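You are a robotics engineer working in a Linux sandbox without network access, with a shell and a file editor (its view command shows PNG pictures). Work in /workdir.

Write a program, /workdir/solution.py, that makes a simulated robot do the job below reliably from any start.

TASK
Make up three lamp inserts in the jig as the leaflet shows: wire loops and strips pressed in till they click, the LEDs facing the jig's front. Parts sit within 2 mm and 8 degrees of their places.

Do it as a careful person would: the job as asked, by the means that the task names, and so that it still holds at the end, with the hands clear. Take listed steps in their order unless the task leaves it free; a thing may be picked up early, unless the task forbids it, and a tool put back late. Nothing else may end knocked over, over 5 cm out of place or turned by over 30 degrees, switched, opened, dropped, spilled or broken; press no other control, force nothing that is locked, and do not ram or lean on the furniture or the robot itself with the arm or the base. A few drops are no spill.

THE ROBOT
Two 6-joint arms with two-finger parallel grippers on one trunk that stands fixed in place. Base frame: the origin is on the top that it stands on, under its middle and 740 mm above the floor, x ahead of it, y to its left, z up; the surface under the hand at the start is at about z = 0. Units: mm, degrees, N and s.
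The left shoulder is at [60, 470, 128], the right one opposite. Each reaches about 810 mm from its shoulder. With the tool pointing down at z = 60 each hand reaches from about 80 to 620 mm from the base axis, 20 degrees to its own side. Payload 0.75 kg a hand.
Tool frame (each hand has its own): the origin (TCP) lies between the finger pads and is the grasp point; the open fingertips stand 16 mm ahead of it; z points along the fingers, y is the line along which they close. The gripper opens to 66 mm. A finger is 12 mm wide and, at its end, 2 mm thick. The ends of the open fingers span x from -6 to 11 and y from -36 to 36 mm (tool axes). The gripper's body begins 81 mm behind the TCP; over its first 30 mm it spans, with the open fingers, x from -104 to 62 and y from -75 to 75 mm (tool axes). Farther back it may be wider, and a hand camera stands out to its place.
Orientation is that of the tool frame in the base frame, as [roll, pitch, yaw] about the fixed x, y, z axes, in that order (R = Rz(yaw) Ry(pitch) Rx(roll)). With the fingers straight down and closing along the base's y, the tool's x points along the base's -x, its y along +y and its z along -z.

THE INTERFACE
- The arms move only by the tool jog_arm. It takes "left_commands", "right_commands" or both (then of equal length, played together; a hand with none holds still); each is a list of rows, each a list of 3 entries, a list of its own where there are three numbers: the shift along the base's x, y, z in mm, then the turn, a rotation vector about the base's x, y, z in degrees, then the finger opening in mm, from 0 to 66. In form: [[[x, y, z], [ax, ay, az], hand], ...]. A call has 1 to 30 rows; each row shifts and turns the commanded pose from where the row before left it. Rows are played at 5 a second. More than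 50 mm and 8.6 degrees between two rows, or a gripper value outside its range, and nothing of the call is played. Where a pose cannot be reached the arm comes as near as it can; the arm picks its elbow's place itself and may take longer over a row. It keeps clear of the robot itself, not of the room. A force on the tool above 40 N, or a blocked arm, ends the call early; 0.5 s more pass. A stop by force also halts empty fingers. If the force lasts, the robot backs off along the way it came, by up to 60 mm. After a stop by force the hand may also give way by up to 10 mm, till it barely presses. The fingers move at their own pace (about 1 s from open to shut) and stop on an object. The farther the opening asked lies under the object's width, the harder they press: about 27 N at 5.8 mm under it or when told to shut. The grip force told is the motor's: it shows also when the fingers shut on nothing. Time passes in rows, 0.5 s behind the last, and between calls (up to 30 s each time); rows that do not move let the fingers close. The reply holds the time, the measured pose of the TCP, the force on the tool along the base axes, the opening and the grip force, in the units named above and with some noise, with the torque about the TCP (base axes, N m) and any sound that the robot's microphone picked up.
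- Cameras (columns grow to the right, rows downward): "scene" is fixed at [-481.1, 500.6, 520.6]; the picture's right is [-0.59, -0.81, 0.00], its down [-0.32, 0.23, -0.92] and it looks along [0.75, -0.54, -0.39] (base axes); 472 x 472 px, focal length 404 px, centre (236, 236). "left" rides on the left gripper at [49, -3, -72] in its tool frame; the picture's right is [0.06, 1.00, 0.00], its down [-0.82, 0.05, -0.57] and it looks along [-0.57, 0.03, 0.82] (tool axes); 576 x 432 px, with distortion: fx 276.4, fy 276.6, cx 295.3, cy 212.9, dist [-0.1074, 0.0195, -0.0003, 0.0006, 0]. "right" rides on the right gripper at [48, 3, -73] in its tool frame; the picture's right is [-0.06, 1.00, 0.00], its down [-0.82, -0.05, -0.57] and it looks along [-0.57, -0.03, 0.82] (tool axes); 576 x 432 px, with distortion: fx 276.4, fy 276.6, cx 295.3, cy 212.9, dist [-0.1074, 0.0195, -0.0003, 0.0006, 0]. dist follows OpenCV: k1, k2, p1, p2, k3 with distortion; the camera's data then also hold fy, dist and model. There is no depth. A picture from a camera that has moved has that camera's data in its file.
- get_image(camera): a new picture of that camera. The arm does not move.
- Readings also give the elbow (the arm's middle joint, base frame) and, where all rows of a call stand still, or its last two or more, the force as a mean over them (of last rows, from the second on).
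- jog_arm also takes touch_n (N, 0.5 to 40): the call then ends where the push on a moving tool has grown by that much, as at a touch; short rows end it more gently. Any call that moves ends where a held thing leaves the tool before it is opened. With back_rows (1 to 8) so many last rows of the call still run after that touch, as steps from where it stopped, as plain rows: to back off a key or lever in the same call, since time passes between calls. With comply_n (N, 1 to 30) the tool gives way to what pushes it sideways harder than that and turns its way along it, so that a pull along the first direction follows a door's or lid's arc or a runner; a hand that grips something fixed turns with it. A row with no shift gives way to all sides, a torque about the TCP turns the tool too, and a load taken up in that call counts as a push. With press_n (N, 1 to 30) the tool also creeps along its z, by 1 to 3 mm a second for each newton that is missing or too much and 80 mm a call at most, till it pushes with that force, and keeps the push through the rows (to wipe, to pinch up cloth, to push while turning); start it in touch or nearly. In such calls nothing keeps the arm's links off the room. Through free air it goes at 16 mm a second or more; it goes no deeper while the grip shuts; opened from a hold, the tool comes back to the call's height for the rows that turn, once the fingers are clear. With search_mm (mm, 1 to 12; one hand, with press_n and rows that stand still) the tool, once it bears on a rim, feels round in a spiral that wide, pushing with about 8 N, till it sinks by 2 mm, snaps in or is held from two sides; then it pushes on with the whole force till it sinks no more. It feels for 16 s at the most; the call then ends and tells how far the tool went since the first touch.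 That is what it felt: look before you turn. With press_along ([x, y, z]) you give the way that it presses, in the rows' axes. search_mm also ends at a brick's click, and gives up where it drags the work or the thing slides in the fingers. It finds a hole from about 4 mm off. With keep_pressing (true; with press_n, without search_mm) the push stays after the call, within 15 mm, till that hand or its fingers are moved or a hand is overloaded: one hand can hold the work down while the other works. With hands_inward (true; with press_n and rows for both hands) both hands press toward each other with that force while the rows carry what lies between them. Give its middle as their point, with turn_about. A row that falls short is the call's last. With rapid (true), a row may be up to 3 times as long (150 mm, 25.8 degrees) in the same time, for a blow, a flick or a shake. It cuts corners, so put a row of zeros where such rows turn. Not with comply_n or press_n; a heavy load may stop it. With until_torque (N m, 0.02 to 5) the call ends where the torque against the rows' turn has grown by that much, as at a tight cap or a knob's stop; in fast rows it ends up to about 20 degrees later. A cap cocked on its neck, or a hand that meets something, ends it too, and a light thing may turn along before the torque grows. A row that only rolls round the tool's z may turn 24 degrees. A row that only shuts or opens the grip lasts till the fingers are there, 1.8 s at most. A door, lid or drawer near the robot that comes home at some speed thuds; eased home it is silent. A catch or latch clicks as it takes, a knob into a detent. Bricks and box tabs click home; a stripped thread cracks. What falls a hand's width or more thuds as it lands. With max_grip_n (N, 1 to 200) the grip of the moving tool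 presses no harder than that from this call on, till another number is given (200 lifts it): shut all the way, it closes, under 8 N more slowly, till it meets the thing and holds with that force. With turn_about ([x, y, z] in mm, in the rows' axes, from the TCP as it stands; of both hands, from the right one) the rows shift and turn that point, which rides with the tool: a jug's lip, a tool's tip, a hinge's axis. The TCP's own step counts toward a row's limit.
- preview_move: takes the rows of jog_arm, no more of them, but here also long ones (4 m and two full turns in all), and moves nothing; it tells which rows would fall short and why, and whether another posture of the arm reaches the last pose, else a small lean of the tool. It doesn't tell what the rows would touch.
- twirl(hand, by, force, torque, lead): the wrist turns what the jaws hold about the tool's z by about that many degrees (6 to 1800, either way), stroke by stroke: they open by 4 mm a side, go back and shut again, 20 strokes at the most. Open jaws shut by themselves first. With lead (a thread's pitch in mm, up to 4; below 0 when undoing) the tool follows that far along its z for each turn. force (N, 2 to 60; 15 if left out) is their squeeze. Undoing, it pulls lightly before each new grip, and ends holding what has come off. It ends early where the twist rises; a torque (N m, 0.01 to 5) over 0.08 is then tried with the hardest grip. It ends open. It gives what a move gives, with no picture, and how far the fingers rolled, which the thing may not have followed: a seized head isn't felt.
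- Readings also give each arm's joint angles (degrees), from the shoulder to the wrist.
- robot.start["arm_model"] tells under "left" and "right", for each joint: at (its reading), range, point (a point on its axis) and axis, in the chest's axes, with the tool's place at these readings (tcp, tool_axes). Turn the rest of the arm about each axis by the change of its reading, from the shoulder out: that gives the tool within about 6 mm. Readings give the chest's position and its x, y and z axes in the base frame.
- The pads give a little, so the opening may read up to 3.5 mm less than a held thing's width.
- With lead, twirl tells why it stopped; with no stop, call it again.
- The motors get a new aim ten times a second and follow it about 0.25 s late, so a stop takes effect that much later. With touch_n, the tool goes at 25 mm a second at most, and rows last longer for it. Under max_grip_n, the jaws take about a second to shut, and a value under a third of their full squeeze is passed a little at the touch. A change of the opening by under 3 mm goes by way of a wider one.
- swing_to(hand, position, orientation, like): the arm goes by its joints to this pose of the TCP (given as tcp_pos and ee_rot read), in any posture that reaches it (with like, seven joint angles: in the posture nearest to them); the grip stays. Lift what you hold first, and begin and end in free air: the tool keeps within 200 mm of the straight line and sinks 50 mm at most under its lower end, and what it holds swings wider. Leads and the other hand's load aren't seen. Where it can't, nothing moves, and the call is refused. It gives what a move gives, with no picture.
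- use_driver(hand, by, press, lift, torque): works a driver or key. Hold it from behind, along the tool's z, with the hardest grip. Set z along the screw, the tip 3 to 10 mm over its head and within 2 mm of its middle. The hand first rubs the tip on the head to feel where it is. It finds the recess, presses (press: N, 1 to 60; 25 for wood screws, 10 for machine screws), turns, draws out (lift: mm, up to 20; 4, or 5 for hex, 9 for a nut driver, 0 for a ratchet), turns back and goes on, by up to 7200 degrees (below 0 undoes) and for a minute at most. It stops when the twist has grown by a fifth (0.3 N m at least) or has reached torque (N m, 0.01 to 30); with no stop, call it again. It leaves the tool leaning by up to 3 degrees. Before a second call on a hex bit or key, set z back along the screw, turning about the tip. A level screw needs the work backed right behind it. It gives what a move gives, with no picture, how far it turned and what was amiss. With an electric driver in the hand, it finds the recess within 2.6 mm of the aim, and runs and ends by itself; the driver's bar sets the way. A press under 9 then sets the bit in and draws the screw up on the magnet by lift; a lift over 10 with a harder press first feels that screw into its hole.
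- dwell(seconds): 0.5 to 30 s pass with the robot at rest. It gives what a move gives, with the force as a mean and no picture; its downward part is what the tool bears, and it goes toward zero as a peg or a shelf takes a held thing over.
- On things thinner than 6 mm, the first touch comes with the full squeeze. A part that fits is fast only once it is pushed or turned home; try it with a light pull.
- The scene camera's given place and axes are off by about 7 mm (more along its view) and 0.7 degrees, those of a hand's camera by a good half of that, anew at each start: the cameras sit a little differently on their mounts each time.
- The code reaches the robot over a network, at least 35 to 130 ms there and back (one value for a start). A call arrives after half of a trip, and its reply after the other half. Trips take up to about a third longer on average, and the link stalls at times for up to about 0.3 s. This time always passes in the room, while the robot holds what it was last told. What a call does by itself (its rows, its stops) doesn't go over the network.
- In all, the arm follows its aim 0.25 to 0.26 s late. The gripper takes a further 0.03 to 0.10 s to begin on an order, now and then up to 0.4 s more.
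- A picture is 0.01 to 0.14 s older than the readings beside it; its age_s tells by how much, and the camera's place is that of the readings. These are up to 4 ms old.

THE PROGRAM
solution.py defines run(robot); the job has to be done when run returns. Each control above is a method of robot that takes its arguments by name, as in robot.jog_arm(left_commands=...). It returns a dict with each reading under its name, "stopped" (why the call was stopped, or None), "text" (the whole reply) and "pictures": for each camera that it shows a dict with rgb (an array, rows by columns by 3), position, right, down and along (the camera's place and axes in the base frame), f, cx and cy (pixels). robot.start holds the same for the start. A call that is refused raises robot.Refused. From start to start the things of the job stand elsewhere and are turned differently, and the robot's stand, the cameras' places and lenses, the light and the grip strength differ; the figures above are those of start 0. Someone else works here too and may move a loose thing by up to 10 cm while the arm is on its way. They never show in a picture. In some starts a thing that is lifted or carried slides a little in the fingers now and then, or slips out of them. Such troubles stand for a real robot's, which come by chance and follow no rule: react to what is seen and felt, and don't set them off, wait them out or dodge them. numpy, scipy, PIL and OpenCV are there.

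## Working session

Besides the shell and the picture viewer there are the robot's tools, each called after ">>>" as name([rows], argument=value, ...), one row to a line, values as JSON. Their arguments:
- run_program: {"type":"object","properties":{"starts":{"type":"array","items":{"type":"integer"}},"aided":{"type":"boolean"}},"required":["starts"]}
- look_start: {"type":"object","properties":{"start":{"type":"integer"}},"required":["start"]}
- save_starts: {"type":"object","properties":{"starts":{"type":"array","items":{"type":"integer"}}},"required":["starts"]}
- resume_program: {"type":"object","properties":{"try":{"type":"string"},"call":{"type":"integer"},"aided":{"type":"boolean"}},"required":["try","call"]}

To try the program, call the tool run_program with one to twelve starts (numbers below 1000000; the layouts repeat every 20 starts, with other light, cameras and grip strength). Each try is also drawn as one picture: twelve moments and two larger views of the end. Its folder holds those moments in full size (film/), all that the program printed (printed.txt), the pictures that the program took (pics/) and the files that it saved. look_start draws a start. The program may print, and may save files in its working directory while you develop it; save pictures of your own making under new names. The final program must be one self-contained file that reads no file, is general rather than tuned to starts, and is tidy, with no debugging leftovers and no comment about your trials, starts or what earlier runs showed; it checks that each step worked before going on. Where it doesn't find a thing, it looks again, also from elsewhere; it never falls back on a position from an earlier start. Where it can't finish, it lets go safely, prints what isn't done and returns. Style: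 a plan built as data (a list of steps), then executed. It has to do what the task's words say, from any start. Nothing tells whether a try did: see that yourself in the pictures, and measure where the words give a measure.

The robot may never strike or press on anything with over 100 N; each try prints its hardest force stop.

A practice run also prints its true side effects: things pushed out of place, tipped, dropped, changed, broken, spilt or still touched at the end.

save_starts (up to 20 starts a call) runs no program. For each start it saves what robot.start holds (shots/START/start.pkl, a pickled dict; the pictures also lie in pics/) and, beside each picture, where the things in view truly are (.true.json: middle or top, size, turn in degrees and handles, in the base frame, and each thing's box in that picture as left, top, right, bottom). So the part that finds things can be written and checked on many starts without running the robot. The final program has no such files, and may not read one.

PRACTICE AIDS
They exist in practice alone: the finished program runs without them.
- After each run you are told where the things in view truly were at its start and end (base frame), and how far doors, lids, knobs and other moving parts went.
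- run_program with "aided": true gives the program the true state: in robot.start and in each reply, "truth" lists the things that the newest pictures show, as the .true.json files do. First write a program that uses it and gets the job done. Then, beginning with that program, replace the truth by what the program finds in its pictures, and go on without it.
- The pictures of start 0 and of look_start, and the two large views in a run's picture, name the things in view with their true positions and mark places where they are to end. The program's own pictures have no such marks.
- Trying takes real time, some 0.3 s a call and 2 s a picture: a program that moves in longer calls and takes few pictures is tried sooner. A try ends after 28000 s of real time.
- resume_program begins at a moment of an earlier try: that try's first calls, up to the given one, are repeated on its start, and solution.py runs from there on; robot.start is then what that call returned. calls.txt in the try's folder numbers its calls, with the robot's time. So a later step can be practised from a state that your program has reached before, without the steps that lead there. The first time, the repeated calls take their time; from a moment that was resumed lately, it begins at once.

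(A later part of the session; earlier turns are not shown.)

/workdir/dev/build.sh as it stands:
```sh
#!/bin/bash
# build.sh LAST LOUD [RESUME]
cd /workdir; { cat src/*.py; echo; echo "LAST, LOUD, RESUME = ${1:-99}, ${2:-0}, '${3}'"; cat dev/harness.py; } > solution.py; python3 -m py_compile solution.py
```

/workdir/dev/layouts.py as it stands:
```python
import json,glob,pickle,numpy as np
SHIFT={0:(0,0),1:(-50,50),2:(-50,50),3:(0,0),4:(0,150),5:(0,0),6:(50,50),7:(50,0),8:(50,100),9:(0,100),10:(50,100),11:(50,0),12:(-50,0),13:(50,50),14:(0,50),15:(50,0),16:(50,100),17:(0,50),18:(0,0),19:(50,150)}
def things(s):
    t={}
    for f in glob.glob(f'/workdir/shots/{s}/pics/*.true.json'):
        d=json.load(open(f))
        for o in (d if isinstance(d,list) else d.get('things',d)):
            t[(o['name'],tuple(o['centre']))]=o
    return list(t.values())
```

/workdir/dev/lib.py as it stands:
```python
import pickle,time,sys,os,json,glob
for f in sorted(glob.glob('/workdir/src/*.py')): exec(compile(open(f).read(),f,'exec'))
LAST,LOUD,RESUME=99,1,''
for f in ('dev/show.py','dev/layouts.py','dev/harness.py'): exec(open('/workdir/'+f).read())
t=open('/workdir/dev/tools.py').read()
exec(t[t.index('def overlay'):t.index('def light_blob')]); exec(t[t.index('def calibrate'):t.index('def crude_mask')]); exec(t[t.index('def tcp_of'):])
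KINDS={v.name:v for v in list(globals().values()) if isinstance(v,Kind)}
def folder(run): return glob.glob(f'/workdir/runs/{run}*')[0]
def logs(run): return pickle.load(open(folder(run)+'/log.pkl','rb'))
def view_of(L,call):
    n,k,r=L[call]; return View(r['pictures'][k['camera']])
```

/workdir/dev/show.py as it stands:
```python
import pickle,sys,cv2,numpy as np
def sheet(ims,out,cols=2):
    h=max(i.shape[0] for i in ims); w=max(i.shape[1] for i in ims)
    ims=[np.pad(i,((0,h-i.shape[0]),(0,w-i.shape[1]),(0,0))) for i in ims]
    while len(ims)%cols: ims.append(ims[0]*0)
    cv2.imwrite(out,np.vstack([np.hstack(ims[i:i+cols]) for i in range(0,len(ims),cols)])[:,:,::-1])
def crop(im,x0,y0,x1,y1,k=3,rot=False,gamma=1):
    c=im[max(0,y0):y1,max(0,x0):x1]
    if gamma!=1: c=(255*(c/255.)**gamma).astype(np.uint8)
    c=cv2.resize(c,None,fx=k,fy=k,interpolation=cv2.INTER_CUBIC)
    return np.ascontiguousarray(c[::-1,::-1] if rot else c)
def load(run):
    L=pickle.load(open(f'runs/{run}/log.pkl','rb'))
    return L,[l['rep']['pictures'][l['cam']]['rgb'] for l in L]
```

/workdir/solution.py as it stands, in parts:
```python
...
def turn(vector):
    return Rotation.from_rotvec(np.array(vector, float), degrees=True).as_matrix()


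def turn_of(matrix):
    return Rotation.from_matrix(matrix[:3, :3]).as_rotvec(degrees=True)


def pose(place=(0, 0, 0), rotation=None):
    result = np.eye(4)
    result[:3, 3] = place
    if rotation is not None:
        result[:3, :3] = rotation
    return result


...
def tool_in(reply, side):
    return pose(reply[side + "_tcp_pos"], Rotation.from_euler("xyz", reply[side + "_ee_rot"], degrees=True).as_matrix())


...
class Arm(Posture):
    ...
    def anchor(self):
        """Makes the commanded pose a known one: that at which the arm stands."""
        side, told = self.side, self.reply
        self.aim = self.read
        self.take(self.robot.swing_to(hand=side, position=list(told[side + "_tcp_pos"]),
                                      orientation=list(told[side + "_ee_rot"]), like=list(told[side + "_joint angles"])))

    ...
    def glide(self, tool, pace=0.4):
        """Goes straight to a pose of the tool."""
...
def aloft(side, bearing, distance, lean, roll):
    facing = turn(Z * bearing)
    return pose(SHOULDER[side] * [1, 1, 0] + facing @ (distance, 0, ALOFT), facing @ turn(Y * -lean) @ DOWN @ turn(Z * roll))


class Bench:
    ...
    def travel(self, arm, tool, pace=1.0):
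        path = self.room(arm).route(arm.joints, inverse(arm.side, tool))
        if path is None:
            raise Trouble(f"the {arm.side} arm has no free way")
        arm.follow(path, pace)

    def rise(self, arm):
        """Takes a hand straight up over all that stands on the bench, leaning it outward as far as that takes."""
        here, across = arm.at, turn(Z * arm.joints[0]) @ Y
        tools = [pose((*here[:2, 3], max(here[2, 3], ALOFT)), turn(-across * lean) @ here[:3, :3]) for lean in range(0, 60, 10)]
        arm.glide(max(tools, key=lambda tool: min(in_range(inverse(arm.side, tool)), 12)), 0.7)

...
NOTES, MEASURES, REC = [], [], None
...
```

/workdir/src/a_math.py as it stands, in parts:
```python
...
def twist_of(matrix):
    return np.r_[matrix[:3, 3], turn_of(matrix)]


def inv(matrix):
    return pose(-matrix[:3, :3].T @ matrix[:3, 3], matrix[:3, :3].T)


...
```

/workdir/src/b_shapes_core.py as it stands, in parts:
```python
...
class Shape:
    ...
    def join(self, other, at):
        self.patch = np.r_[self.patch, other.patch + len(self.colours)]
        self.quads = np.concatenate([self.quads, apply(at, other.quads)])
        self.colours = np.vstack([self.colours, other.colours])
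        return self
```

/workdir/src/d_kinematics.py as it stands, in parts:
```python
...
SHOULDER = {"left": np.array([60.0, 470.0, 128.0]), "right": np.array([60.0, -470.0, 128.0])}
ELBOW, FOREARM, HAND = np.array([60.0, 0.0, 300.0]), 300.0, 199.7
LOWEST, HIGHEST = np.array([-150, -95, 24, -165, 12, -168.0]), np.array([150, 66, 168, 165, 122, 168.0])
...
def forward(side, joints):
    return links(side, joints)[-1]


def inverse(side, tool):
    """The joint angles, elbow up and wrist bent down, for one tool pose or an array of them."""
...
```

```bash
cd /workdir; cat > /tmp/b.py <<'E'
exec(open('dev/lib.py').read())
O=[pickle.load(open(f'runs/010_start{s}/out.pkl','rb')) for s in (0,5)]
sg=np.array([1,1,-1,1,1,1.])
def row(o,s): h,j,T=o[2][s]; return (j-h)*sg
fmt=lambda v:' '.join(f'{int(round(x*10)):3d}' for x in v)
print(O[0][0][2]['left'][0],O[0][0][2]['right'][0])
for a,b in zip(*O):
    print(f'{a[0]:10s}{a[1][-1]*10:4.0f} |',fmt(row(a,'left')),'|',fmt(row(a,'right')),'|',fmt(row(b,'left')))
E
OMP_NUM_THREADS=1 python3 /tmp/b.py
```

```text
[-72.39   8.72  95.93   0.21  58.74   0.16] [ 55.35 -12.33 121.31   0.24  55.57  -0.41]
ramp         1 |   4   7  -4   2   3   2 |   1   6  -1   3   1   3 |   2   6  -2   3  -1   1
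ramp         2 |   4   8  -4   2   3   2 |   1   6  -1   3   1   3 |   2   6  -3   3   2   1
ramp         3 |   4   8  -4   2   3   2 |   1   6  -1   3   1   3 |   2   6  -2   3   3   1
ramp         4 |   4   8  -4   2   3   2 |   1   6  -1   3   1   3 |   2   6  -2   3   3   2
ramp         5 |   4   9  -4   3   3   3 |   2   8  -1   7   2   4 |   3   7  -2   3   3   5
ramp         6 |   5   9  -3   5   8   7 |   2   9  -1   7   3   4 |   5   7  -2   3   3   8
ramp         7 |   7  10  -3   5   8   8 |   3  10  -1   7   3   5 |   5  11  -2   7  10   8
ramp         8 |   7  11  -3   6   9   8 |   5  12  -1   6   7   8 |   5  12  -1   7  11   8
ramp         9 |   8  13  -2   6   9   8 |   5  13   0  10   7   8 |   6  12  -1   7  11   8
ramp        10 |  10  13  -1   6   9  11 |   6  13   0  10   7   8 |   9  14  -1   7  11  11
ramp        11 |  12  15   0   6  11  11 |   7  13   0  10   8   9 |   9  14   0   8  11  12
ramp        12 |  12  17   3  10  15  11 |   8  14   0  13   9   9 |   9  15   0   8  10  12
ramp        13 |  12  18   4  10  15  12 |   9  14   2  13  11   9 |   9  16   0  15   9  12
ramp        14 |  12  18   4  14  14  12 |  12  16   3  13  10  13 |  10  16   0  15   9  13
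ramp        15 |  12  20   6  15  16  12 |  12  19   5  16  14  13 |  11  19   4  16  15  13
ramp        16 |  14  20   6  15  16  13 |  12  19   6  16  15  13 |  12  21   5  16  15  13
ramp        17 |  16  22   6  15  17  15 |  13  19   6  16  16  14 |  13  21   6  17  15  15
ramp        18 |  16  24   8  17  18  16 |  13  20   8  19  19  14 |  15  23   7  17  16  18
ramp        19 |  16  24   8  18  18  16 |  14  21   9  19  19  14 |  16  24   9  17  18  20
ramp        20 |  18  26  10  18  21  18 |  15  24  11  22  20  14 |  19  24   9  17  18  22
ramp        21 |  18  26  11  18  21  18 |  16  24  12  22  22  15 |  20  26  12  20  21  22
ramp        22 |  20  27  11  20  21  20 |  17  24  12  22  22  16 |  20  28  14  23  23  21
ramp        23 |  20  28  13  22  24  20 |  17  27  14  26  24  16 |  20  28  14  23  23  22
ramp        24 |  21  28  13  22  24  21 |  18  27  14  26  25  16 |  21  28  14  23  22  23
ramp        25 |  23  29  14  22  24  23 |  19  27  15  26  25  18 |  23  30  15  23  24  26
ramp        24 |  23  31  17  22  27  23 |  19  27  15  26  25  18 |  23  30  15  23  24  26
ramp        23 |  23  32  18  22  28  23 |  19  27  15  26  25  18 |  23  30  15  23  24  26
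ramp        22 |  23  32  19  22  24  23 |  19  27  15  26  23  18 |  23  30  15  22  24  23
ramp        21 |  23  32  19  22  24  23 |  19  27  15  26  23  18 |  23  30  15  22  24  23
ramp        20 |  22  32  18  21  24  22 |  19  27  15  21  22  18 |  23  30  15  21  18  21
ramp        19 |  20  32  18  21  24  20 |  19  27  15  20  22  18 |  23  30  15  21  18  21
ramp        18 |  19  32  18  21  24  20 |  19  27  15  20  22  18 |  22  30  15  21  18  20
ramp        17 |  19  32  14  19  17  20 |  19  27  15  20  20  17 |  20  30  15  20  18  18
ramp        16 |  18  31  14  19  17  19 |  18  27  15  16  18  16 |  19  30  15  20  18  16
ramp        15 |  16  31  14  19  17  17 |  18  27  15  15  18  16 |  18  30  14  19  17  15
ramp        14 |  15  30  13  17  16  16 |  18  27  15  15  18  16 |  17  29  13  19  17  14
ramp        13 |  14  29  12  17  16  16 |  15  27  15  15  16  13 |  17  27   9  14  12  14
ramp        12 |  14  27   9  16  14  11 |  14  26  13  15  13  12 |  15  27   9  14  12  11
ramp        11 |  12  27   8  15  13  10 |  14  25  11  10  11  12 |  14  27   9  14  12  10
ramp        10 |  12  26   8  14  13  10 |  14  24  11  10  11  12 |  13  27   8  14  13   9
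ramp         9 |  10  26   8  13  12   8 |  13  22  10  10  11  12 |  12  26   8  13  12   9
ramp         8 |  10  25   7  11  10   8 |  10  20   9  10  11   8 |  12  26   8   8  10   9
ramp         7 |  10  23   4   9   8   8 |   7  19   7  11   9   4 |  11  25   7   8   9   7
ramp         6 |   7  23   3   9   8   6 |   7  18   7  11   9   4 |   9  24   7   8   9   5
ramp         5 |   7  21   2   7   6   6 |   7  17   6   6   8   4 |   9  24   7   8   9   5
ramp         4 |   6  21   1   6   6   5 |   7  16   6   6   7   4 |   6  23   6   8   8   4
ramp         3 |   6  20   1   4   4   5 |   5  14   4   6   8   3 |   5  23   6   8   8   2
ramp         2 |   4  20   1   4   4   4 |   5  13   3   2   6   3 |   5  21   3   2   5   2
ramp         1 |   3  18   0   3   3   3 |   3  12   2   2   6   3 |   4  20   2   2   5   1
ramp         0 |   2  17   0   3   3   2 |   2  11   1   2   4   0 |   4  19   1   2   5   1
move2,1     20 |  19  21   5  17  19  21 |  18  22   7  18  15  17 |  16  26  12  18  21  15
hold        20 |  19  21   6  20  19  21 |  18  22   8  18  15  17 |  16  27  13  18  21  15
move2,1      0 |   0  16   0   2   7   2 |   3  13   0   2   0   2 |   1  20   2   4   2  -2
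move2,1     20 |  18  23   6  18  20  15 |  20  23   7  17  15  19 |  17  25  10  19  17  16
move2,1      0 |   2  15  -2   0   3   6 |   3  13   0   2   2   4 |   2  17  -3   5  -2   0
move2,1     20 |  18  22   6  18  22  16 |  19  22   8  17  17  19 |  16  20   2  19  14  18
move2,1      0 |   2  16   3  -1   9   6 |   5  13   2   1   5   6 |   0  18  -1   4   0   1
move2,6     20 |  18  25  10  19  21  17 |  14  23  10  21  19  16 |  17  25  11  17  21  20
hold        20 |  18  26  11  20  23  17 |  15  23  11  22  19  16 |  18  25  11  17  21  20
move2,6      0 |   2  17  -1   3   3   4 |   3  13   2   3   3   2 |   4  18   1   1   1   3
move2,6     20 |  17  23   8  21  20  16 |  16  23  11  20  19  17 |  16  25  12  18  20  16
move2,6      0 |   3  17  -1   2   2   2 |   1  11   0   4   2   1 |   4  18   1   1   2   3
move2,6     20 |  17  25  11  19  21  18 |  18  24  11  17  18  19 |  17  24  11  18  23  16
move2,6      0 |   2  18   2   2   4   2 |   2  11   2   3   5   2 |   4  15  -1   1   2   5
move1.2,1   12 |   9  18   1  12   7   7 |  11  15   5   9  15  13 |   8  17   4  10  14   9
hold        12 |  10  18   2  12   9   8 |  11  15   5   9  15  14 |   9  18   6  10  16   9
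move1.2,1    0 |   4  18   1  -1   4   6 |   3  12   1   2   3   3 |   3  18   1   1   2   4
move1.2,1   12 |  13  18   2   9  11  10 |  10  15   2  11  10   7 |  10  19   4  10  13   9
move1.2,1    0 |   4  17  -4   3  -1   4 |   3  12   0   3  -1   3 |   3  19   3   1   4   4
move1.2,1   12 |  12  17  -2  10  10   8 |  10  14   1  10  10   7 |  10  19   4  11  11   9
move1.2,1    0 |   3  17  -2   2   2   4 |   4  10   1   2   3   4 |   6  17   0   0   2   6
move3,15    30 |  29  35  20  27  31  28 |  27  35  22  27  29  27 |  28  34  16  28  28  31
hold        30 |  29  35  20  27  31  28 |  28  35  22  27  29  27 |  28  34  17  28  29  31
move3,15     0 |   3  17   0   1   2   2 |   2  10  -1   4   0   1 |   3  20   6   3   8   0
move3,15    30 |  28  35  22  28  35  29 |  25  33  21  28  30  24 |  28  33  16  26  29  32
move3,15     0 |   3  16  -1   3   5   3 |   4  15   4   1   3   4 |   3  15  -3   3   0   1
move3,15    30 |  26  34  20  29  32  24 |  29  34  19  28  28  29 |  26  33  16  27  27  27
move3,15     0 |   1  19   0   4   3   0 |   2  11   0   4   3   1 |   4  18   3   3   6   0
pulse0.4     0 |   1  18   0   2   4   1 |   2  10  -1   4   1   0 |   4  18   2   2   5   0
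pulse0.4     0 |   1  17  -1   0   2   1 |   2  10  -1  -1   1   0 |   4  18   2   1   4   1
pulse-0.4    0 |   0  15  -3   0   0   1 |  -1  10  -1  -2   1  -1 |  -1  15  -1  -1   2  -3
pulse-0.4    0 |   0  15  -4  -3   1   2 |  -1   6  -4  -2   0  -1 |  -1  13  -3   0   4  -2
pulse0.7     0 |   3  14  -4   1   3   3 |   0   6  -4   5   2  -1 |   1  13  -3   3   2   3
pulse0.7     0 |   2  14  -4   2   3   3 |   0   7  -4   3   4  -1 |   3  13  -3   2   2   2
pulse-0.7    0 |  -4  12  -5   0  -1  -1 |   0   7  -5  -4   1  -1 |   1  11  -6   0   2   1
pulse-0.7    0 |   0  12  -5  -3   2   0 |  -2   5  -6   0   0  -4 |   0  11  -7  -1   2   0
pulse1       0 |   2  12  -2   2   3   3 |   2   9  -4   0   5   2 |   3  11  -2   2   9   1
pulse1       0 |   2  12  -2   3   6   3 |   2   9  -2   2   4   2 |   3  11  -2   0   6   2
pulse-1      0 |  -3   9 -10   0  -2  -1 |  -3   3  -7  -1  -1  -1 |  -1   8  -7  -1   1  -1
pulse-1      0 |  -2   7 -13   0  -2  -3 |  -4   2  -8  -1   3  -2 |  -2   8  -7  -3   1  -1
pulse1.3     0 |   1  11  -4   2   2   0 |   2  10  -1   3   4   3 |   3  14   0   2   4   3
pulse1.3     0 |   1  11  -2   2   4   4 |   2   9  -1   0   2   4 |   3  14  -2   2   4   3
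pulse-1.3    0 |  -3   7  -9  -1   0  -5 |  -5   3  -7  -2   4  -3 |  -4   8 -10  -1  -5  -3
pulse-1.3    0 |  -2   7 -10  -2   3  -4 |  -4   5  -4  -2   5  -6 |  -2   7  -9  -3  -4   1
pulse1.6     0 |   5  15  -1   1   3   4 |   4  12  -1   0  -1   3 |   3  11  -5   5   6   0
pulse1.6     0 |   2  15  -1   1   4   3 |   2  13  -1   2   2   1 |   2  13  -3   3   2   0
pulse-1.6    0 |  -1   5 -12  -4   1   2 |  -3   8  -6  -1  -2  -3 |  -1   3 -15  -4   1   3
pulse-1.6    0 |  -5   5 -11  -1  -4  -5 |  -4   5  -7  -1  -1  -6 |  -3   2 -13  -1   0  -1
pulse2       0 |   1  15  -1   1   2   2 |   0   6  -3   5   4  -3 |   5  13  -3   2   6   3
pulse2       0 |   0  19  -2   4   0   0 |   3  11  -3   1   1   3 |   2  17  -1   4   2   2
pulse-2      0 |   1   3 -13  -4   1   3 |  -8   4 -10   2  -3  -9 |  -4   4 -14   0  -4  -3
pulse-2      0 |   1   2 -14  -3   1   3 |  -4   3 -10  -1  -1  -4 |  -2   3 -16  -2  -6  -1
dither       0 |   1  10 -11  -1  -2   3 |  -1  10  -4   1  -2  -1 |   2   7 -10  -1   0   1
dither       3 |   2  12   0   3   4   1 |   1  12   2   5   5  -1 |   4  15  -1   2   0   5
dither       6 |   5  16   1   8   8   5 |   6  15   3   7   5   8 |   8  20   4   4   8   8
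dither       4 |   2  18   0   3   3   3 |   5  11  -1   5   3   4 |   7  18  -2   5   3   3
dither       2 |   3  12  -3   0   0   3 |   2  11  -4   2   0   1 |   1  17   0  -2   1   5
dither       0 |   3  16   2  -2   4   5 |  -2   5  -4  -1   3  -1 |   2  14  -5   0   0   1
dither      -2 |  -2  10  -7   0   0  -1 |  -4   6  -5  -1  -2  -4 |  -2  11  -8  -2  -1  -2
dither       2 |   1  16  -1   3   5   3 |   3  10  -2   1   3   2 |   6  15  -2   1   5   4
slowdither   0 |  -1  10  -7   1  -1  -1 |   3   7  -2  -3   3   7 |   0  11  -6   1  -1   0
slowdither   3 |   2  15   2   2   7   2 |   2  12   3   4   4   4 |   4  15  -4   2   2   5
slowdither   6 |   3  23   3   7   7   2 |   7  14   4   5  10   7 |   6  18   0   6   3   8
slowdither   4 |   4  15  -1   5   8   4 |   4  11   1   6   5   3 |   3  15  -1   4   5   4
slowdither   2 |   0  13   1   4   3  -1 |   2   9  -3   1   4   2 |   1  14  -5   1   3   1
slowdither   0 |   0  11  -2  -1   4   2 |   0   9  -3   0   3   2 |   0  14  -1   1   2  -1
slowdither  -2 |  -3  11  -4  -1   3  -4 |  -4   6  -3  -1   0  -1 |  -2  12  -6  -3  -4  -2
slowdither   2 |   0  14   1   3   2  -1 |   2   9  -2   0   4   5 |   2  15  -3   3   1   2
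backoff      0 |  -5   7  -5  -1   5  -9 |  -4   3  -8  -4   0  -1 |  -3   8  -9  -1  -2  -4
backoff      3 |  -3   9  -5   2   4  -5 |  -1   6  -4   2   5   0 |   1  10  -7  -1   2   3
backoff      6 |   1  15   3   5  12   2 |   2  10   1   4  10   3 |   5  13  -2   2   5   7
backoff      4 |   1  11   0   4  11  -2 |   1   5  -5   1   6   3 |   3  13  -3   2   4   2
backoff      2 |  -5   6 -10   1   0  -6 |  -5   4  -6   0   3  -3 |  -4  11  -5  -1   0  -2
backoff      0 |  -3   5 -10  -1   2  -4 |  -5   5  -6  -2   0  -2 |  -3   7  -5  -1   3  -3
backoff     -2 |  -6   4 -10  -2   1  -5 |  -5  -2 -13  -4  -1  -4 |  -5   7  -6  -5   0  -3
backoff      2 |  -4   6 -11   2   0  -4 |  -1   3  -7   0   3   1 |  -3  10  -6   1   1  -1
```

```bash
cd /workdir; cat > /tmp/c.py <<'E'
exec(open('dev/lib.py').read())
D=[]
for run in ('009','010_start0','010_start5'):
    L,M=logs(run)
    for c in L:
        r=L[c][2]
        if 'left_tcp_pos' in r:
            for s in SHOULDER: D.append((s,np.array(r[s+'_joint angles'])[[0,1,3,4,5,6]]*([-1,1,1,-1,1,-1] if s=='left' else 1),tool_in(r,s)))
for run in sorted(glob.glob('runs/00[78]_*')):
    for n,k,r in pickle.load(open(run+'/log.pkl','rb')):
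        if 'left_tcp_pos' in r:
            for s in SHOULDER: D.append((s,np.array(r[s+'_joint angles'])[[0,1,3,4,5,6]]*([-1,1,1,-1,1,-1] if s=='left' else 1),tool_in(r,s)))
def res(p):
    global ELBOW,FOREARM,HAND
    ELBOW=np.array([p[0],0,p[1]]);FOREARM=p[2];HAND=p[3]
    SHOULDER['left'][:]=p[4],p[5],p[6];SHOULDER['right'][:]=p[4],-p[5],p[6]
    out=[]
    for s in SHOULDER:
        q=np.array([d[1] for d in D if d[0]==s]);T=np.array([d[2] for d in D if d[0]==s]);F=forward(s,q)
        out.append(np.c_[F[:,:3,3]-T[:,:3,3],Rotation.from_matrix(F[:,:3,:3]@T[:,:3,:3].transpose(0,2,1)).as_rotvec(degrees=True)])
    return np.concatenate(out)
p0=np.array([60,300,300,199.7,60,470,128.])
print(res(p0).std(0),res(p0).mean(0))
p=least_squares(lambda p:res(p)[:,:3].ravel(),p0).x; print(p,res(p).std(0),res(p).mean(0))
p=np.array([59.55,300,300,199.74,60,470,128.05]);print(res(p).std(0),res(p).mean(0))
E
OMP_NUM_THREADS=1 python3 /tmp/c.py
sed -i 's/np.array(\[60.0, 0.0, 300.0\]), 300.0, 199.7/np.array([59.55, 0.0, 300.0]), 300.0, 199.74/' src/d_kinematics.py
cat > dev/e6.py <<'E'

def experiment(bench):
    arms=list(bench.arms.values()); l,rt=arms
    for a in arms: a.anchor()
    for a in arms: bench.rise(a)
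    bench.unknown=[]
    for a,v in zip(arms,((-72,450,15,0),(55,330,15,0))):
        T=aloft(a.side,*v); bench.travel(a,T); a.glide(pose(-Z*210)@T,.7)
    out=[]; sg=np.array([1,1,-1,1,1,1.]); FL=np.array([-1,1,1,-1,1,-1])
    def note(tag,r): out.append((tag,{a.side:(a.aim,np.array(r[a.side+'_joint angles'])[[0,1,3,4,5,6]]*(FL if a is l else 1),tool_in(r,a.side),r[a.side+'_ft_force'],r[a.side+'_moment']) for a in arms},r['time_s']))
    def go(tag,*aims):
        k={}
        for a,q in zip(arms,aims):
            T=forward(a.side,np.array([a.aim,q])); a.aim=q
            k[a.side+'_commands']=[[(y[:3,3]-x[:3,3]).tolist(),turn_of(y[:3,:3]@x[:3,:3].T).tolist(),66.] for x,y in zip(T,T[1:])]
        note(tag,REC.jog_arm(**k))
    def swing(tag,q):
        T=forward('left',q); l.aim=q
        note(tag,REC.swing_to(hand='left',position=T[:3,3].tolist(),orientation=Rotation.from_matrix(T[:3,:3]).as_euler('xyz',degrees=True).tolist(),like=np.insert(q*FL,2,0).tolist()))
    E=np.eye(6)
    for i in range(22): go('q6|z',l.aim+.1*E[5],inverse('right',pose(-Z*.4)@forward('right',rt.aim)))
    for i in range(22): go('q5|rot',l.aim+.1*E[4],inverse('right',forward('right',rt.aim)@pose(rotation=turn(Y*.1))))
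    for i in range(20): swing('swing',l.aim+.1*sg)
    for i in range(20): swing('swing',l.aim-.1*sg)
    for i in range(8): swing('swing2',l.aim+2*sg*(-1)**i)
    pickle.dump(out,open('out.pkl','wb'))
PLAN=[(experiment,)]
E
dev/build.sh 1 0; cat dev/e6.py >> solution.py
```

```text
[0.25 0.34 0.32 0.06 0.05 0.07] [ 0.23 -0.03  0.    0.01  0.01  0.  ]
[ 59.54 300.02 300.   199.76  60.02 469.95 128.05] [0.23 0.21 0.28 0.06 0.05 0.07] [ 0.    0.01 -0.    0.01  0.01  0.  ]
[0.23 0.21 0.28 0.06 0.05 0.07] [-0.02  0.01  0.01  0.01  0.01  0.  ]
```

>>> run_program(starts=[0])

```text
start 0: the program ran to its end; ended at 96 s after 100 calls; force stops 0; side effects: none; picture: runs/011_start0/film.png
truly, at the start (base frame, mm): switch cap middle [193.0, 202.0, 11.0], turned -19.0 degrees; switch cap middle [97.0, 8.0, 11.0], turned 22.0 degrees; switch cap middle [232.0, 391.0, 11.0], turned -173.0 degrees; wire loop middle [239.0, -229.0, 24.0], turned -90.0 degrees; light strip middle [367.0, 348.0, 156.0], turned 180.0 degrees; wire loop middle [291.0, -229.0, 24.0], turned -90.0 degrees; light strip middle [367.0, 290.0, 156.0], turned 180.0 degrees; wire loop middle [291.0, -274.0, 24.0], turned -90.0 degrees; wire loop middle [291.0, -321.0, 24.0], turned -90.0 degrees; light strip middle [367.0, 232.0, 156.0], turned 180.0 degrees; led stick middle [357.0, -532.0, 44.0], turned -90.0 degrees; insert leaflet middle [498.0, -73.0, 133.0], turned -74.0 degrees; battery middle [313.0, -532.0, 35.0], turned -90.0 degrees; led stick middle [357.0, -580.0, 44.0], turned -90.0 degrees; battery middle [313.0, -580.0, 35.0], turned -90.0 degrees; white knob middle [220.0, -510.0, 8.0], turned -90.0 degrees
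truly, at the end (base frame, mm): switch cap middle [193.0, 202.0, 11.0], turned -19.0 degrees; switch cap middle [97.0, 8.0, 11.0], turned 22.0 degrees; switch cap middle [232.0, 391.0, 11.0], turned -173.0 degrees; wire loop middle [239.0, -229.0, 24.0], turned -90.0 degrees; wire loop middle [239.0, -274.0, 24.0], turned -90.0 degrees; light strip middle [367.0, 348.0, 156.0], turned 180.0 degrees; wire loop middle [291.0, -229.0, 24.0], turned -90.0 degrees; light strip middle [367.0, 290.0, 156.0], turned 180.0 degrees; wire loop middle [291.0, -274.0, 24.0], turned -90.0 degrees; light strip middle [367.0, 232.0, 156.0], turned 180.0 degrees; insert leaflet middle [498.0, -73.0, 133.0], turned -74.0 degrees; white knob middle [220.0, -510.0, 8.0], turned -90.0 degrees; battery middle [313.0, -532.0, 35.0], turned -90.0 degrees; black knob middle [220.0, -570.0, 8.0], turned -90.0 degrees; battery middle [313.0, -580.0, 35.0], turned -90.0 degrees; led stick middle [357.0, -580.0, 44.0], turned -90.0 degrees
[0] == 0 experiment () wall 0
calls 100 pics 0 wall 90 cpu 1
```

```bash
cd /workdir; cat > /tmp/b.py <<'E'
exec(open('dev/lib.py').read())
O=pickle.load(open(f'runs/011_start0/out.pkl','rb'))
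fmt=lambda v:' '.join(f'{int(round(x*10)):3d}' for x in v)
H={s:O[0][1][s][0] for s in SHOULDER}
for tag,d,t in O:
    l,r=d['left'],d['right']
    print(f'{tag:7s}{t:5.1f}',fmt(l[0]-H['left']),'|',fmt(l[1]-H['left']),'||',*([] if 'sw' in tag else [fmt(r[0]-H['right']),'|',fmt(r[1]-H['right']),'|',fmt(twist_of(inv(forward('right',H['right']))@r[2]))]))
E
OMP_NUM_THREADS=1 python3 /tmp/b.py
```

```text
q6|z    18.3   0   0   0   0   0   0 |   3   5   2   1   2   2 ||   0   0   0   0   0   0 |   0   5   0  -1   2   3 |  11  -3  27   1   6   2
q6|z    19.1   0   0   0   0   0   1 |   3   5   2   1   2   2 ||   0   0   1   0  -1   0 |   0   5   1  -1   0   3 |  10  -2  33   1   5   2
q6|z    20.0   0   0   0   0   0   2 |   3   6   2   1   2   3 ||   0   1   1   0  -2   0 |   0   5   1  -1   0   3 |  11  -2  33   1   6   2
q6|z    20.9   0   0   0   0   0   3 |   3   6   2   0   3   4 ||   0   1   2   0  -2   0 |   0   5   2  -1  -2   3 |  14  -1  37   1   5   2
q6|z    21.7   0   0   0   0   0   4 |   3   6   2   0   3   4 ||   0   1   2   0  -3   0 |   0   5   3  -1  -2   3 |  15  -1  40   1   5   2
q6|z    22.5   0   0   0   0   0   5 |   3   6   2   0   3   4 ||   0   1   3   0  -4   0 |   0   5   3  -1  -3   3 |  17   0  41   1   5   2
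q6|z    23.4   0   0   0   0   0   6 |   3   6   3   1   1   4 ||   0   2   3   0  -5   0 |   0   5   5  -1  -5   3 |  18  -2  49   1   4   2
q6|z    24.2   0   0   0   0   0   7 |   3   6   4   1   0   4 ||   0   2   4   0  -6   0 |   0   5   5  -1  -5   3 |  20  -2  51   1   5   2
q6|z    25.1   0   0   0   0   0   8 |   3   6   4   1   0   4 ||   0   2   4   0  -7   0 |   0   5   6  -1  -5   3 |  21  -2  51   1   5   2
q6|z    26.0   0   0   0   0   0   9 |   3   6   4   1   0  11 ||   0   2   5   0  -7   0 |   0   5   6  -1  -5   3 |  23  -2  53   1   5   2
q6|z    26.8   0   0   0   0   0  10 |   3   6   4   1   0  11 ||   0   3   5   0  -8   0 |   0   5   6  -1  -5   3 |  27  -2  55   1   5   2
q6|z    27.6   0   0   0   0   0  11 |   3   6   4   1   0  11 ||   0   3   6   0  -9   0 |   0   5   6  -1  -6   3 |  28  -1  57   1   5   2
q6|z    28.5   0   0   0   0   0  12 |   2   6   4   1   0  11 ||   0   3   7   0 -10   0 |   0   5   7  -1  -6   3 |  29  -2  58   1   6   2
q6|z    29.3   0   0   0   0   0  13 |   2   6   4   1   0  11 ||   0   4   7   0 -11   0 |   0   7   7  -1  -9   3 |  22  -2  69   1   5   2
q6|z    30.2   0   0   0   0   0  14 |   2   6   4   2   0  11 ||   0   4   8   0 -11   0 |   0   7   9  -1  -9   3 |  33  -1  78   1   6   2
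q6|z    31.0   0   0   0   0   0  15 |   2   6   4   2   0  11 ||   0   4   8   0 -12   0 |   0   7   9  -1  -9   3 |  35  -1  80   1   7   2
q6|z    31.9   0   0   0   0   0  16 |   2   6   5   2   0  16 ||   0   4   9   0 -13   0 |   0   7   9  -1  -9   3 |  36   0  80   1   7   2
q6|z    32.7   0   0   0   0   0  17 |   2   6   5   2   0  16 ||   0   5   9   0 -14   0 |   0   7   9  -1  -9   3 |  38  -1  82   1   7   2
q6|z    33.5   0   0   0   0   0  18 |   1   6   5   2   0  16 ||   0   5  10   0 -15   0 |   0   7  10  -1 -12   3 |  31  -1  83   1   5   2
q6|z    34.4   0   0   0   0   0  19 |   1   6   5   2   0  16 ||   0   5  10   0 -16   0 |   0   7  10  -1 -12   3 |  32  -2  82   1   5   2
q6|z    35.2   0   0   0   0   0  20 |   1   6   5   2   0  16 ||   0   5  11   0 -16   0 |   0   7  10  -1 -12   3 |  34  -2  82   1   5   2
q6|z    36.1   0   0   0   0   0  21 |   1   7   5   2   0  16 ||   0   6  11   0 -17   0 |   0   7  12  -1 -14   3 |  36  -2  92   1   4   2
q5|rot  36.9   0   0   0   0   1  21 |   1   7   5   2   0  16 ||   0   6  11   0 -16   0 |   0   7  12  -1 -14   3 |  38  -1  93   1   5   2
q5|rot  37.8   0   0   0   0   2  21 |   1   7   5   1   4  18 ||   0   7  10   0 -15   0 |   0   8  12  -1 -14   3 |  39  -2  95   1   5   2
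q5|rot  38.6   0   0   0   0   3  21 |   1   7   5   1   4  18 ||   0   7   9   0 -14   0 |   0   8  12  -1 -15   3 |  41  -2  96   1   5   2
q5|rot  39.4   0   0   0   0   4  21 |   1   7   5   2   5  18 ||   0   8   8   0 -12   0 |   0  10  13  -1 -10   3 |  59  -1 109   1  12   2
q5|rot  40.3   0   0   0   0   5  21 |   1   7   4   2   5  18 ||   0   9   8   0 -11   0 |   0  11  13  -1 -10   3 |  60  -1 113   1  13   2
q5|rot  41.2   0   0   0   0   6  21 |   1   7   4   2   5  18 ||   0   9   7   0 -10   0 |   0  11  13  -1 -10   3 |  61  -1 114   1  13   2
q5|rot  42.0   0   0   0   0   7  21 |   0   7   4   1  11  21 ||   0  10   6   0  -9   0 |   0  12  13  -1  -9   3 |  66  -2 120   1  15   2
q5|rot  42.9   0   0   0   0   8  21 |   0   7   4   1  11  21 ||   0  10   5   0  -8   0 |   0  12  12  -1  -9   3 |  64  -1 119   1  15   2
q5|rot  43.7   0   0   0   0   9  21 |   0   7   4   1  11  21 ||   0  11   5   0  -7   0 |   0  13  12  -1  -5   3 |  78  -3 125   1  20   2
q5|rot  44.5   0   0   0   0  10  21 |   0   7   4   1  11  21 ||   0  11   4   0  -5   0 |   0  14  12  -1  -5   3 |  79  -3 129   1  21   2
q5|rot  45.4   0   0   0   0  11  21 |   0   7   4   1  11  21 ||   0  12   3   0  -4   0 |   0  14  12  -1  -5   3 |  78  -3 129   1  21   2
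q5|rot  46.3   0   0   0   0  12  21 |   0   7   4   1  11  21 ||   0  13   2   0  -3   0 |   0  14  12  -1  -5   3 |  77  -3 128   1  21   2
q5|rot  47.2   0   0   0   0  13  21 |   0   7   4   1  17  21 ||   0  13   2   0  -2   0 |   0  15  12  -1  -5   3 |  76  -3 130   1  21   2
q5|rot  48.0   0   0   0   0  14  21 |   0   7   4   1  17  21 ||   0  14   1   0  -1   0 |   0  19   9   0   0   3 |  87  -1 140   1  28   2
q5|rot  48.9   0   0   0   0  15  21 |   0   7   4   1  17  21 ||   0  14   0   0   0   0 |   0  19   9   0   1   3 |  86  -1 139   1  28   2
q5|rot  49.9   0   0   0   0  16  21 |   0   7   4   1  17  21 ||   0  15  -1   0   2   0 |   0  19   8   0   1   3 |  84  -1 139   1  28   2
q5|rot  50.8   0   0   0   0  17  21 |   0   7   4   3  17  21 ||   0  15  -1   0   3   0 |   0  19   8   0   1   3 |  82  -1 138   1  27   2
q5|rot  51.6   0   0   0   0  18  21 |   0   7   4   3  22  21 ||   0  16  -2   0   4   0 |   0  19   8   0   2   3 |  83  -1 137   1  28   2
q5|rot  52.5   0   0   0   0  19  21 |   0   7   4   3  22  21 ||   0  17  -3   0   5   0 |   0  19   8   0   2   3 |  83  -1 136   1  28   2
q5|rot  53.3   0   0   0   0  20  21 |   0   7   4   3  22  21 ||   0  17  -4   0   6   0 |   0  19   7   0   4   2 |  88   0 135   1  30   2
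q5|rot  54.1   0   0   0   0  21  21 |   0   7   4   3  22  21 ||   0  18  -4   0   7   0 |   0  19   7   0   7   2 |  94  -1 134   1  32   2
q5|rot  55.0   0   0   0   0  22  21 |   0   7   4   3  22  21 ||   0  18  -5   0   9   0 |   0  19   7   0   7   2 |  91   0 134   1  32   2
swing   55.8   1   1  -1   1  23  22 |   0   7   4   3  22  21 ||
swing   56.7   2   2  -2   2  24  23 |   0   7   4   2  22  22 ||
swing   57.5   3   3  -3   3  25  24 |   0   7   4   3  22  22 ||
swing   58.4   4   4  -4   4  26  25 |   3   8   4   2  26  24 ||
swing   59.3   5   5  -5   5  27  26 |   3   9   4   4  26  24 ||
swing   60.1   6   6  -6   6  28  27 |   4  10   4   5  29  25 ||
swing   60.9   7   7  -7   7  29  28 |   5  10   3   5  30  26 ||
swing   61.8   8   8  -8   8  30  29 |   8  11   3   5  30  29 ||
swing   62.6   9   9  -9   9  31  30 |   8  13   1   6  32  29 ||
swing   63.4  10  10 -10  10  32  31 |   8  13   1   9  32  29 ||
swing   64.3  11  11 -11  11  33  32 |   8  15  -1   9  34  29 ||
swing   65.3  12  12 -12  12  34  33 |  10  15  -2   9  35  31 ||
swing   66.1  13  13 -13  13  35  34 |  12  16  -2   9  35  33 ||
swing   67.0  14  14 -14  14  36  35 |  12  17  -4  13  36  33 ||
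swing   67.8  15  15 -15  15  37  36 |  13  18  -4  13  36  34 ||
swing   68.8  16  16 -16  16  38  37 |  14  20  -6  13  39  35 ||
swing   69.6  17  17 -17  17  39  38 |  15  20  -7  15  39  36 ||
swing   70.4  18  18 -18  18  40  39 |  15  23  -9  17  42  36 ||
swing   71.2  19  19 -19  19  41  40 |  17  23 -10  17  42  38 ||
swing   72.1  20  20 -20  20  42  41 |  18  23 -10  17  42  39 ||
swing   72.9  19  19 -19  19  41  40 |  18  24 -10  17  42  39 ||
swing   73.8  18  18 -18  18  40  39 |  18  24 -11  17  43  39 ||
swing   74.6  17  17 -17  17  39  38 |  18  24 -11  17  43  39 ||
swing   75.4  16  16 -16  16  38  37 |  18  24 -11  17  39  39 ||
swing   76.3  15  15 -15  15  37  36 |  18  24 -11  16  39  39 ||
swing   77.1  14  14 -14  14  36  35 |  16  24 -11  16  39  38 ||
swing   77.9  13  13 -13  13  35  34 |  15  24 -11  16  39  37 ||
swing   78.8  12  12 -12  12  34  33 |  14  24 -11  11  36  36 ||
swing   79.7  11  11 -11  11  33  32 |  14  24 -10  10  36  36 ||
swing   80.5  10  10 -10  10  32  31 |  13  24 -10  10  36  36 ||
swing   81.3   9   9  -9   9  31  30 |  11  23 -10  10  36  34 ||
swing   82.2   8   8  -8   8  30  29 |  11  23  -6   8  30  34 ||
swing   83.0   7   7  -7   7  29  28 |  10  23  -5   8  30  34 ||
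swing   83.9   6   6  -6   6  28  27 |   8  23  -5   8  30  32 ||
swing   84.7   5   5  -5   5  27  26 |   7  22  -4   7  29  28 ||
swing   85.6   4   4  -4   4  26  25 |   7  21  -4   7  29  27 ||
swing   86.4   3   3  -3   3  25  24 |   5  19  -3   5  28  25 ||
swing   87.3   2   2  -2   2  24  23 |   5  19  -2   5  27  25 ||
swing   88.1   1   1  -1   1  23  22 |   3  17  -1   4  26  24 ||
swing   89.0   0   0   0   0  22  21 |   2  17   1   4  25  23 ||
swing2  89.9  20  20 -20  20  42  41 |  19  22  -7  17  40  40 ||
swing2  90.8   0   0   0   0  22  21 |   1  17   0   3  26  22 ||
swing2  91.6  20  20 -20  20  42  41 |  20  24 -10  16  42  41 ||
swing2  92.5   0   0   0   0  22  21 |   2  17   0   2  26  23 ||
swing2  93.4  20  20 -20  20  42  41 |  19  24 -11  18  43  41 ||
swing2  94.3   0   0   0   0  22  21 |   1  18  -2   3  28  24 ||
swing2  95.1  20  20 -20  20  42  41 |  20  24 -10  18  44  41 ||
swing2  96.0   0   0   0   0  22  21 |   1  18  -1   3  27  23 ||
```

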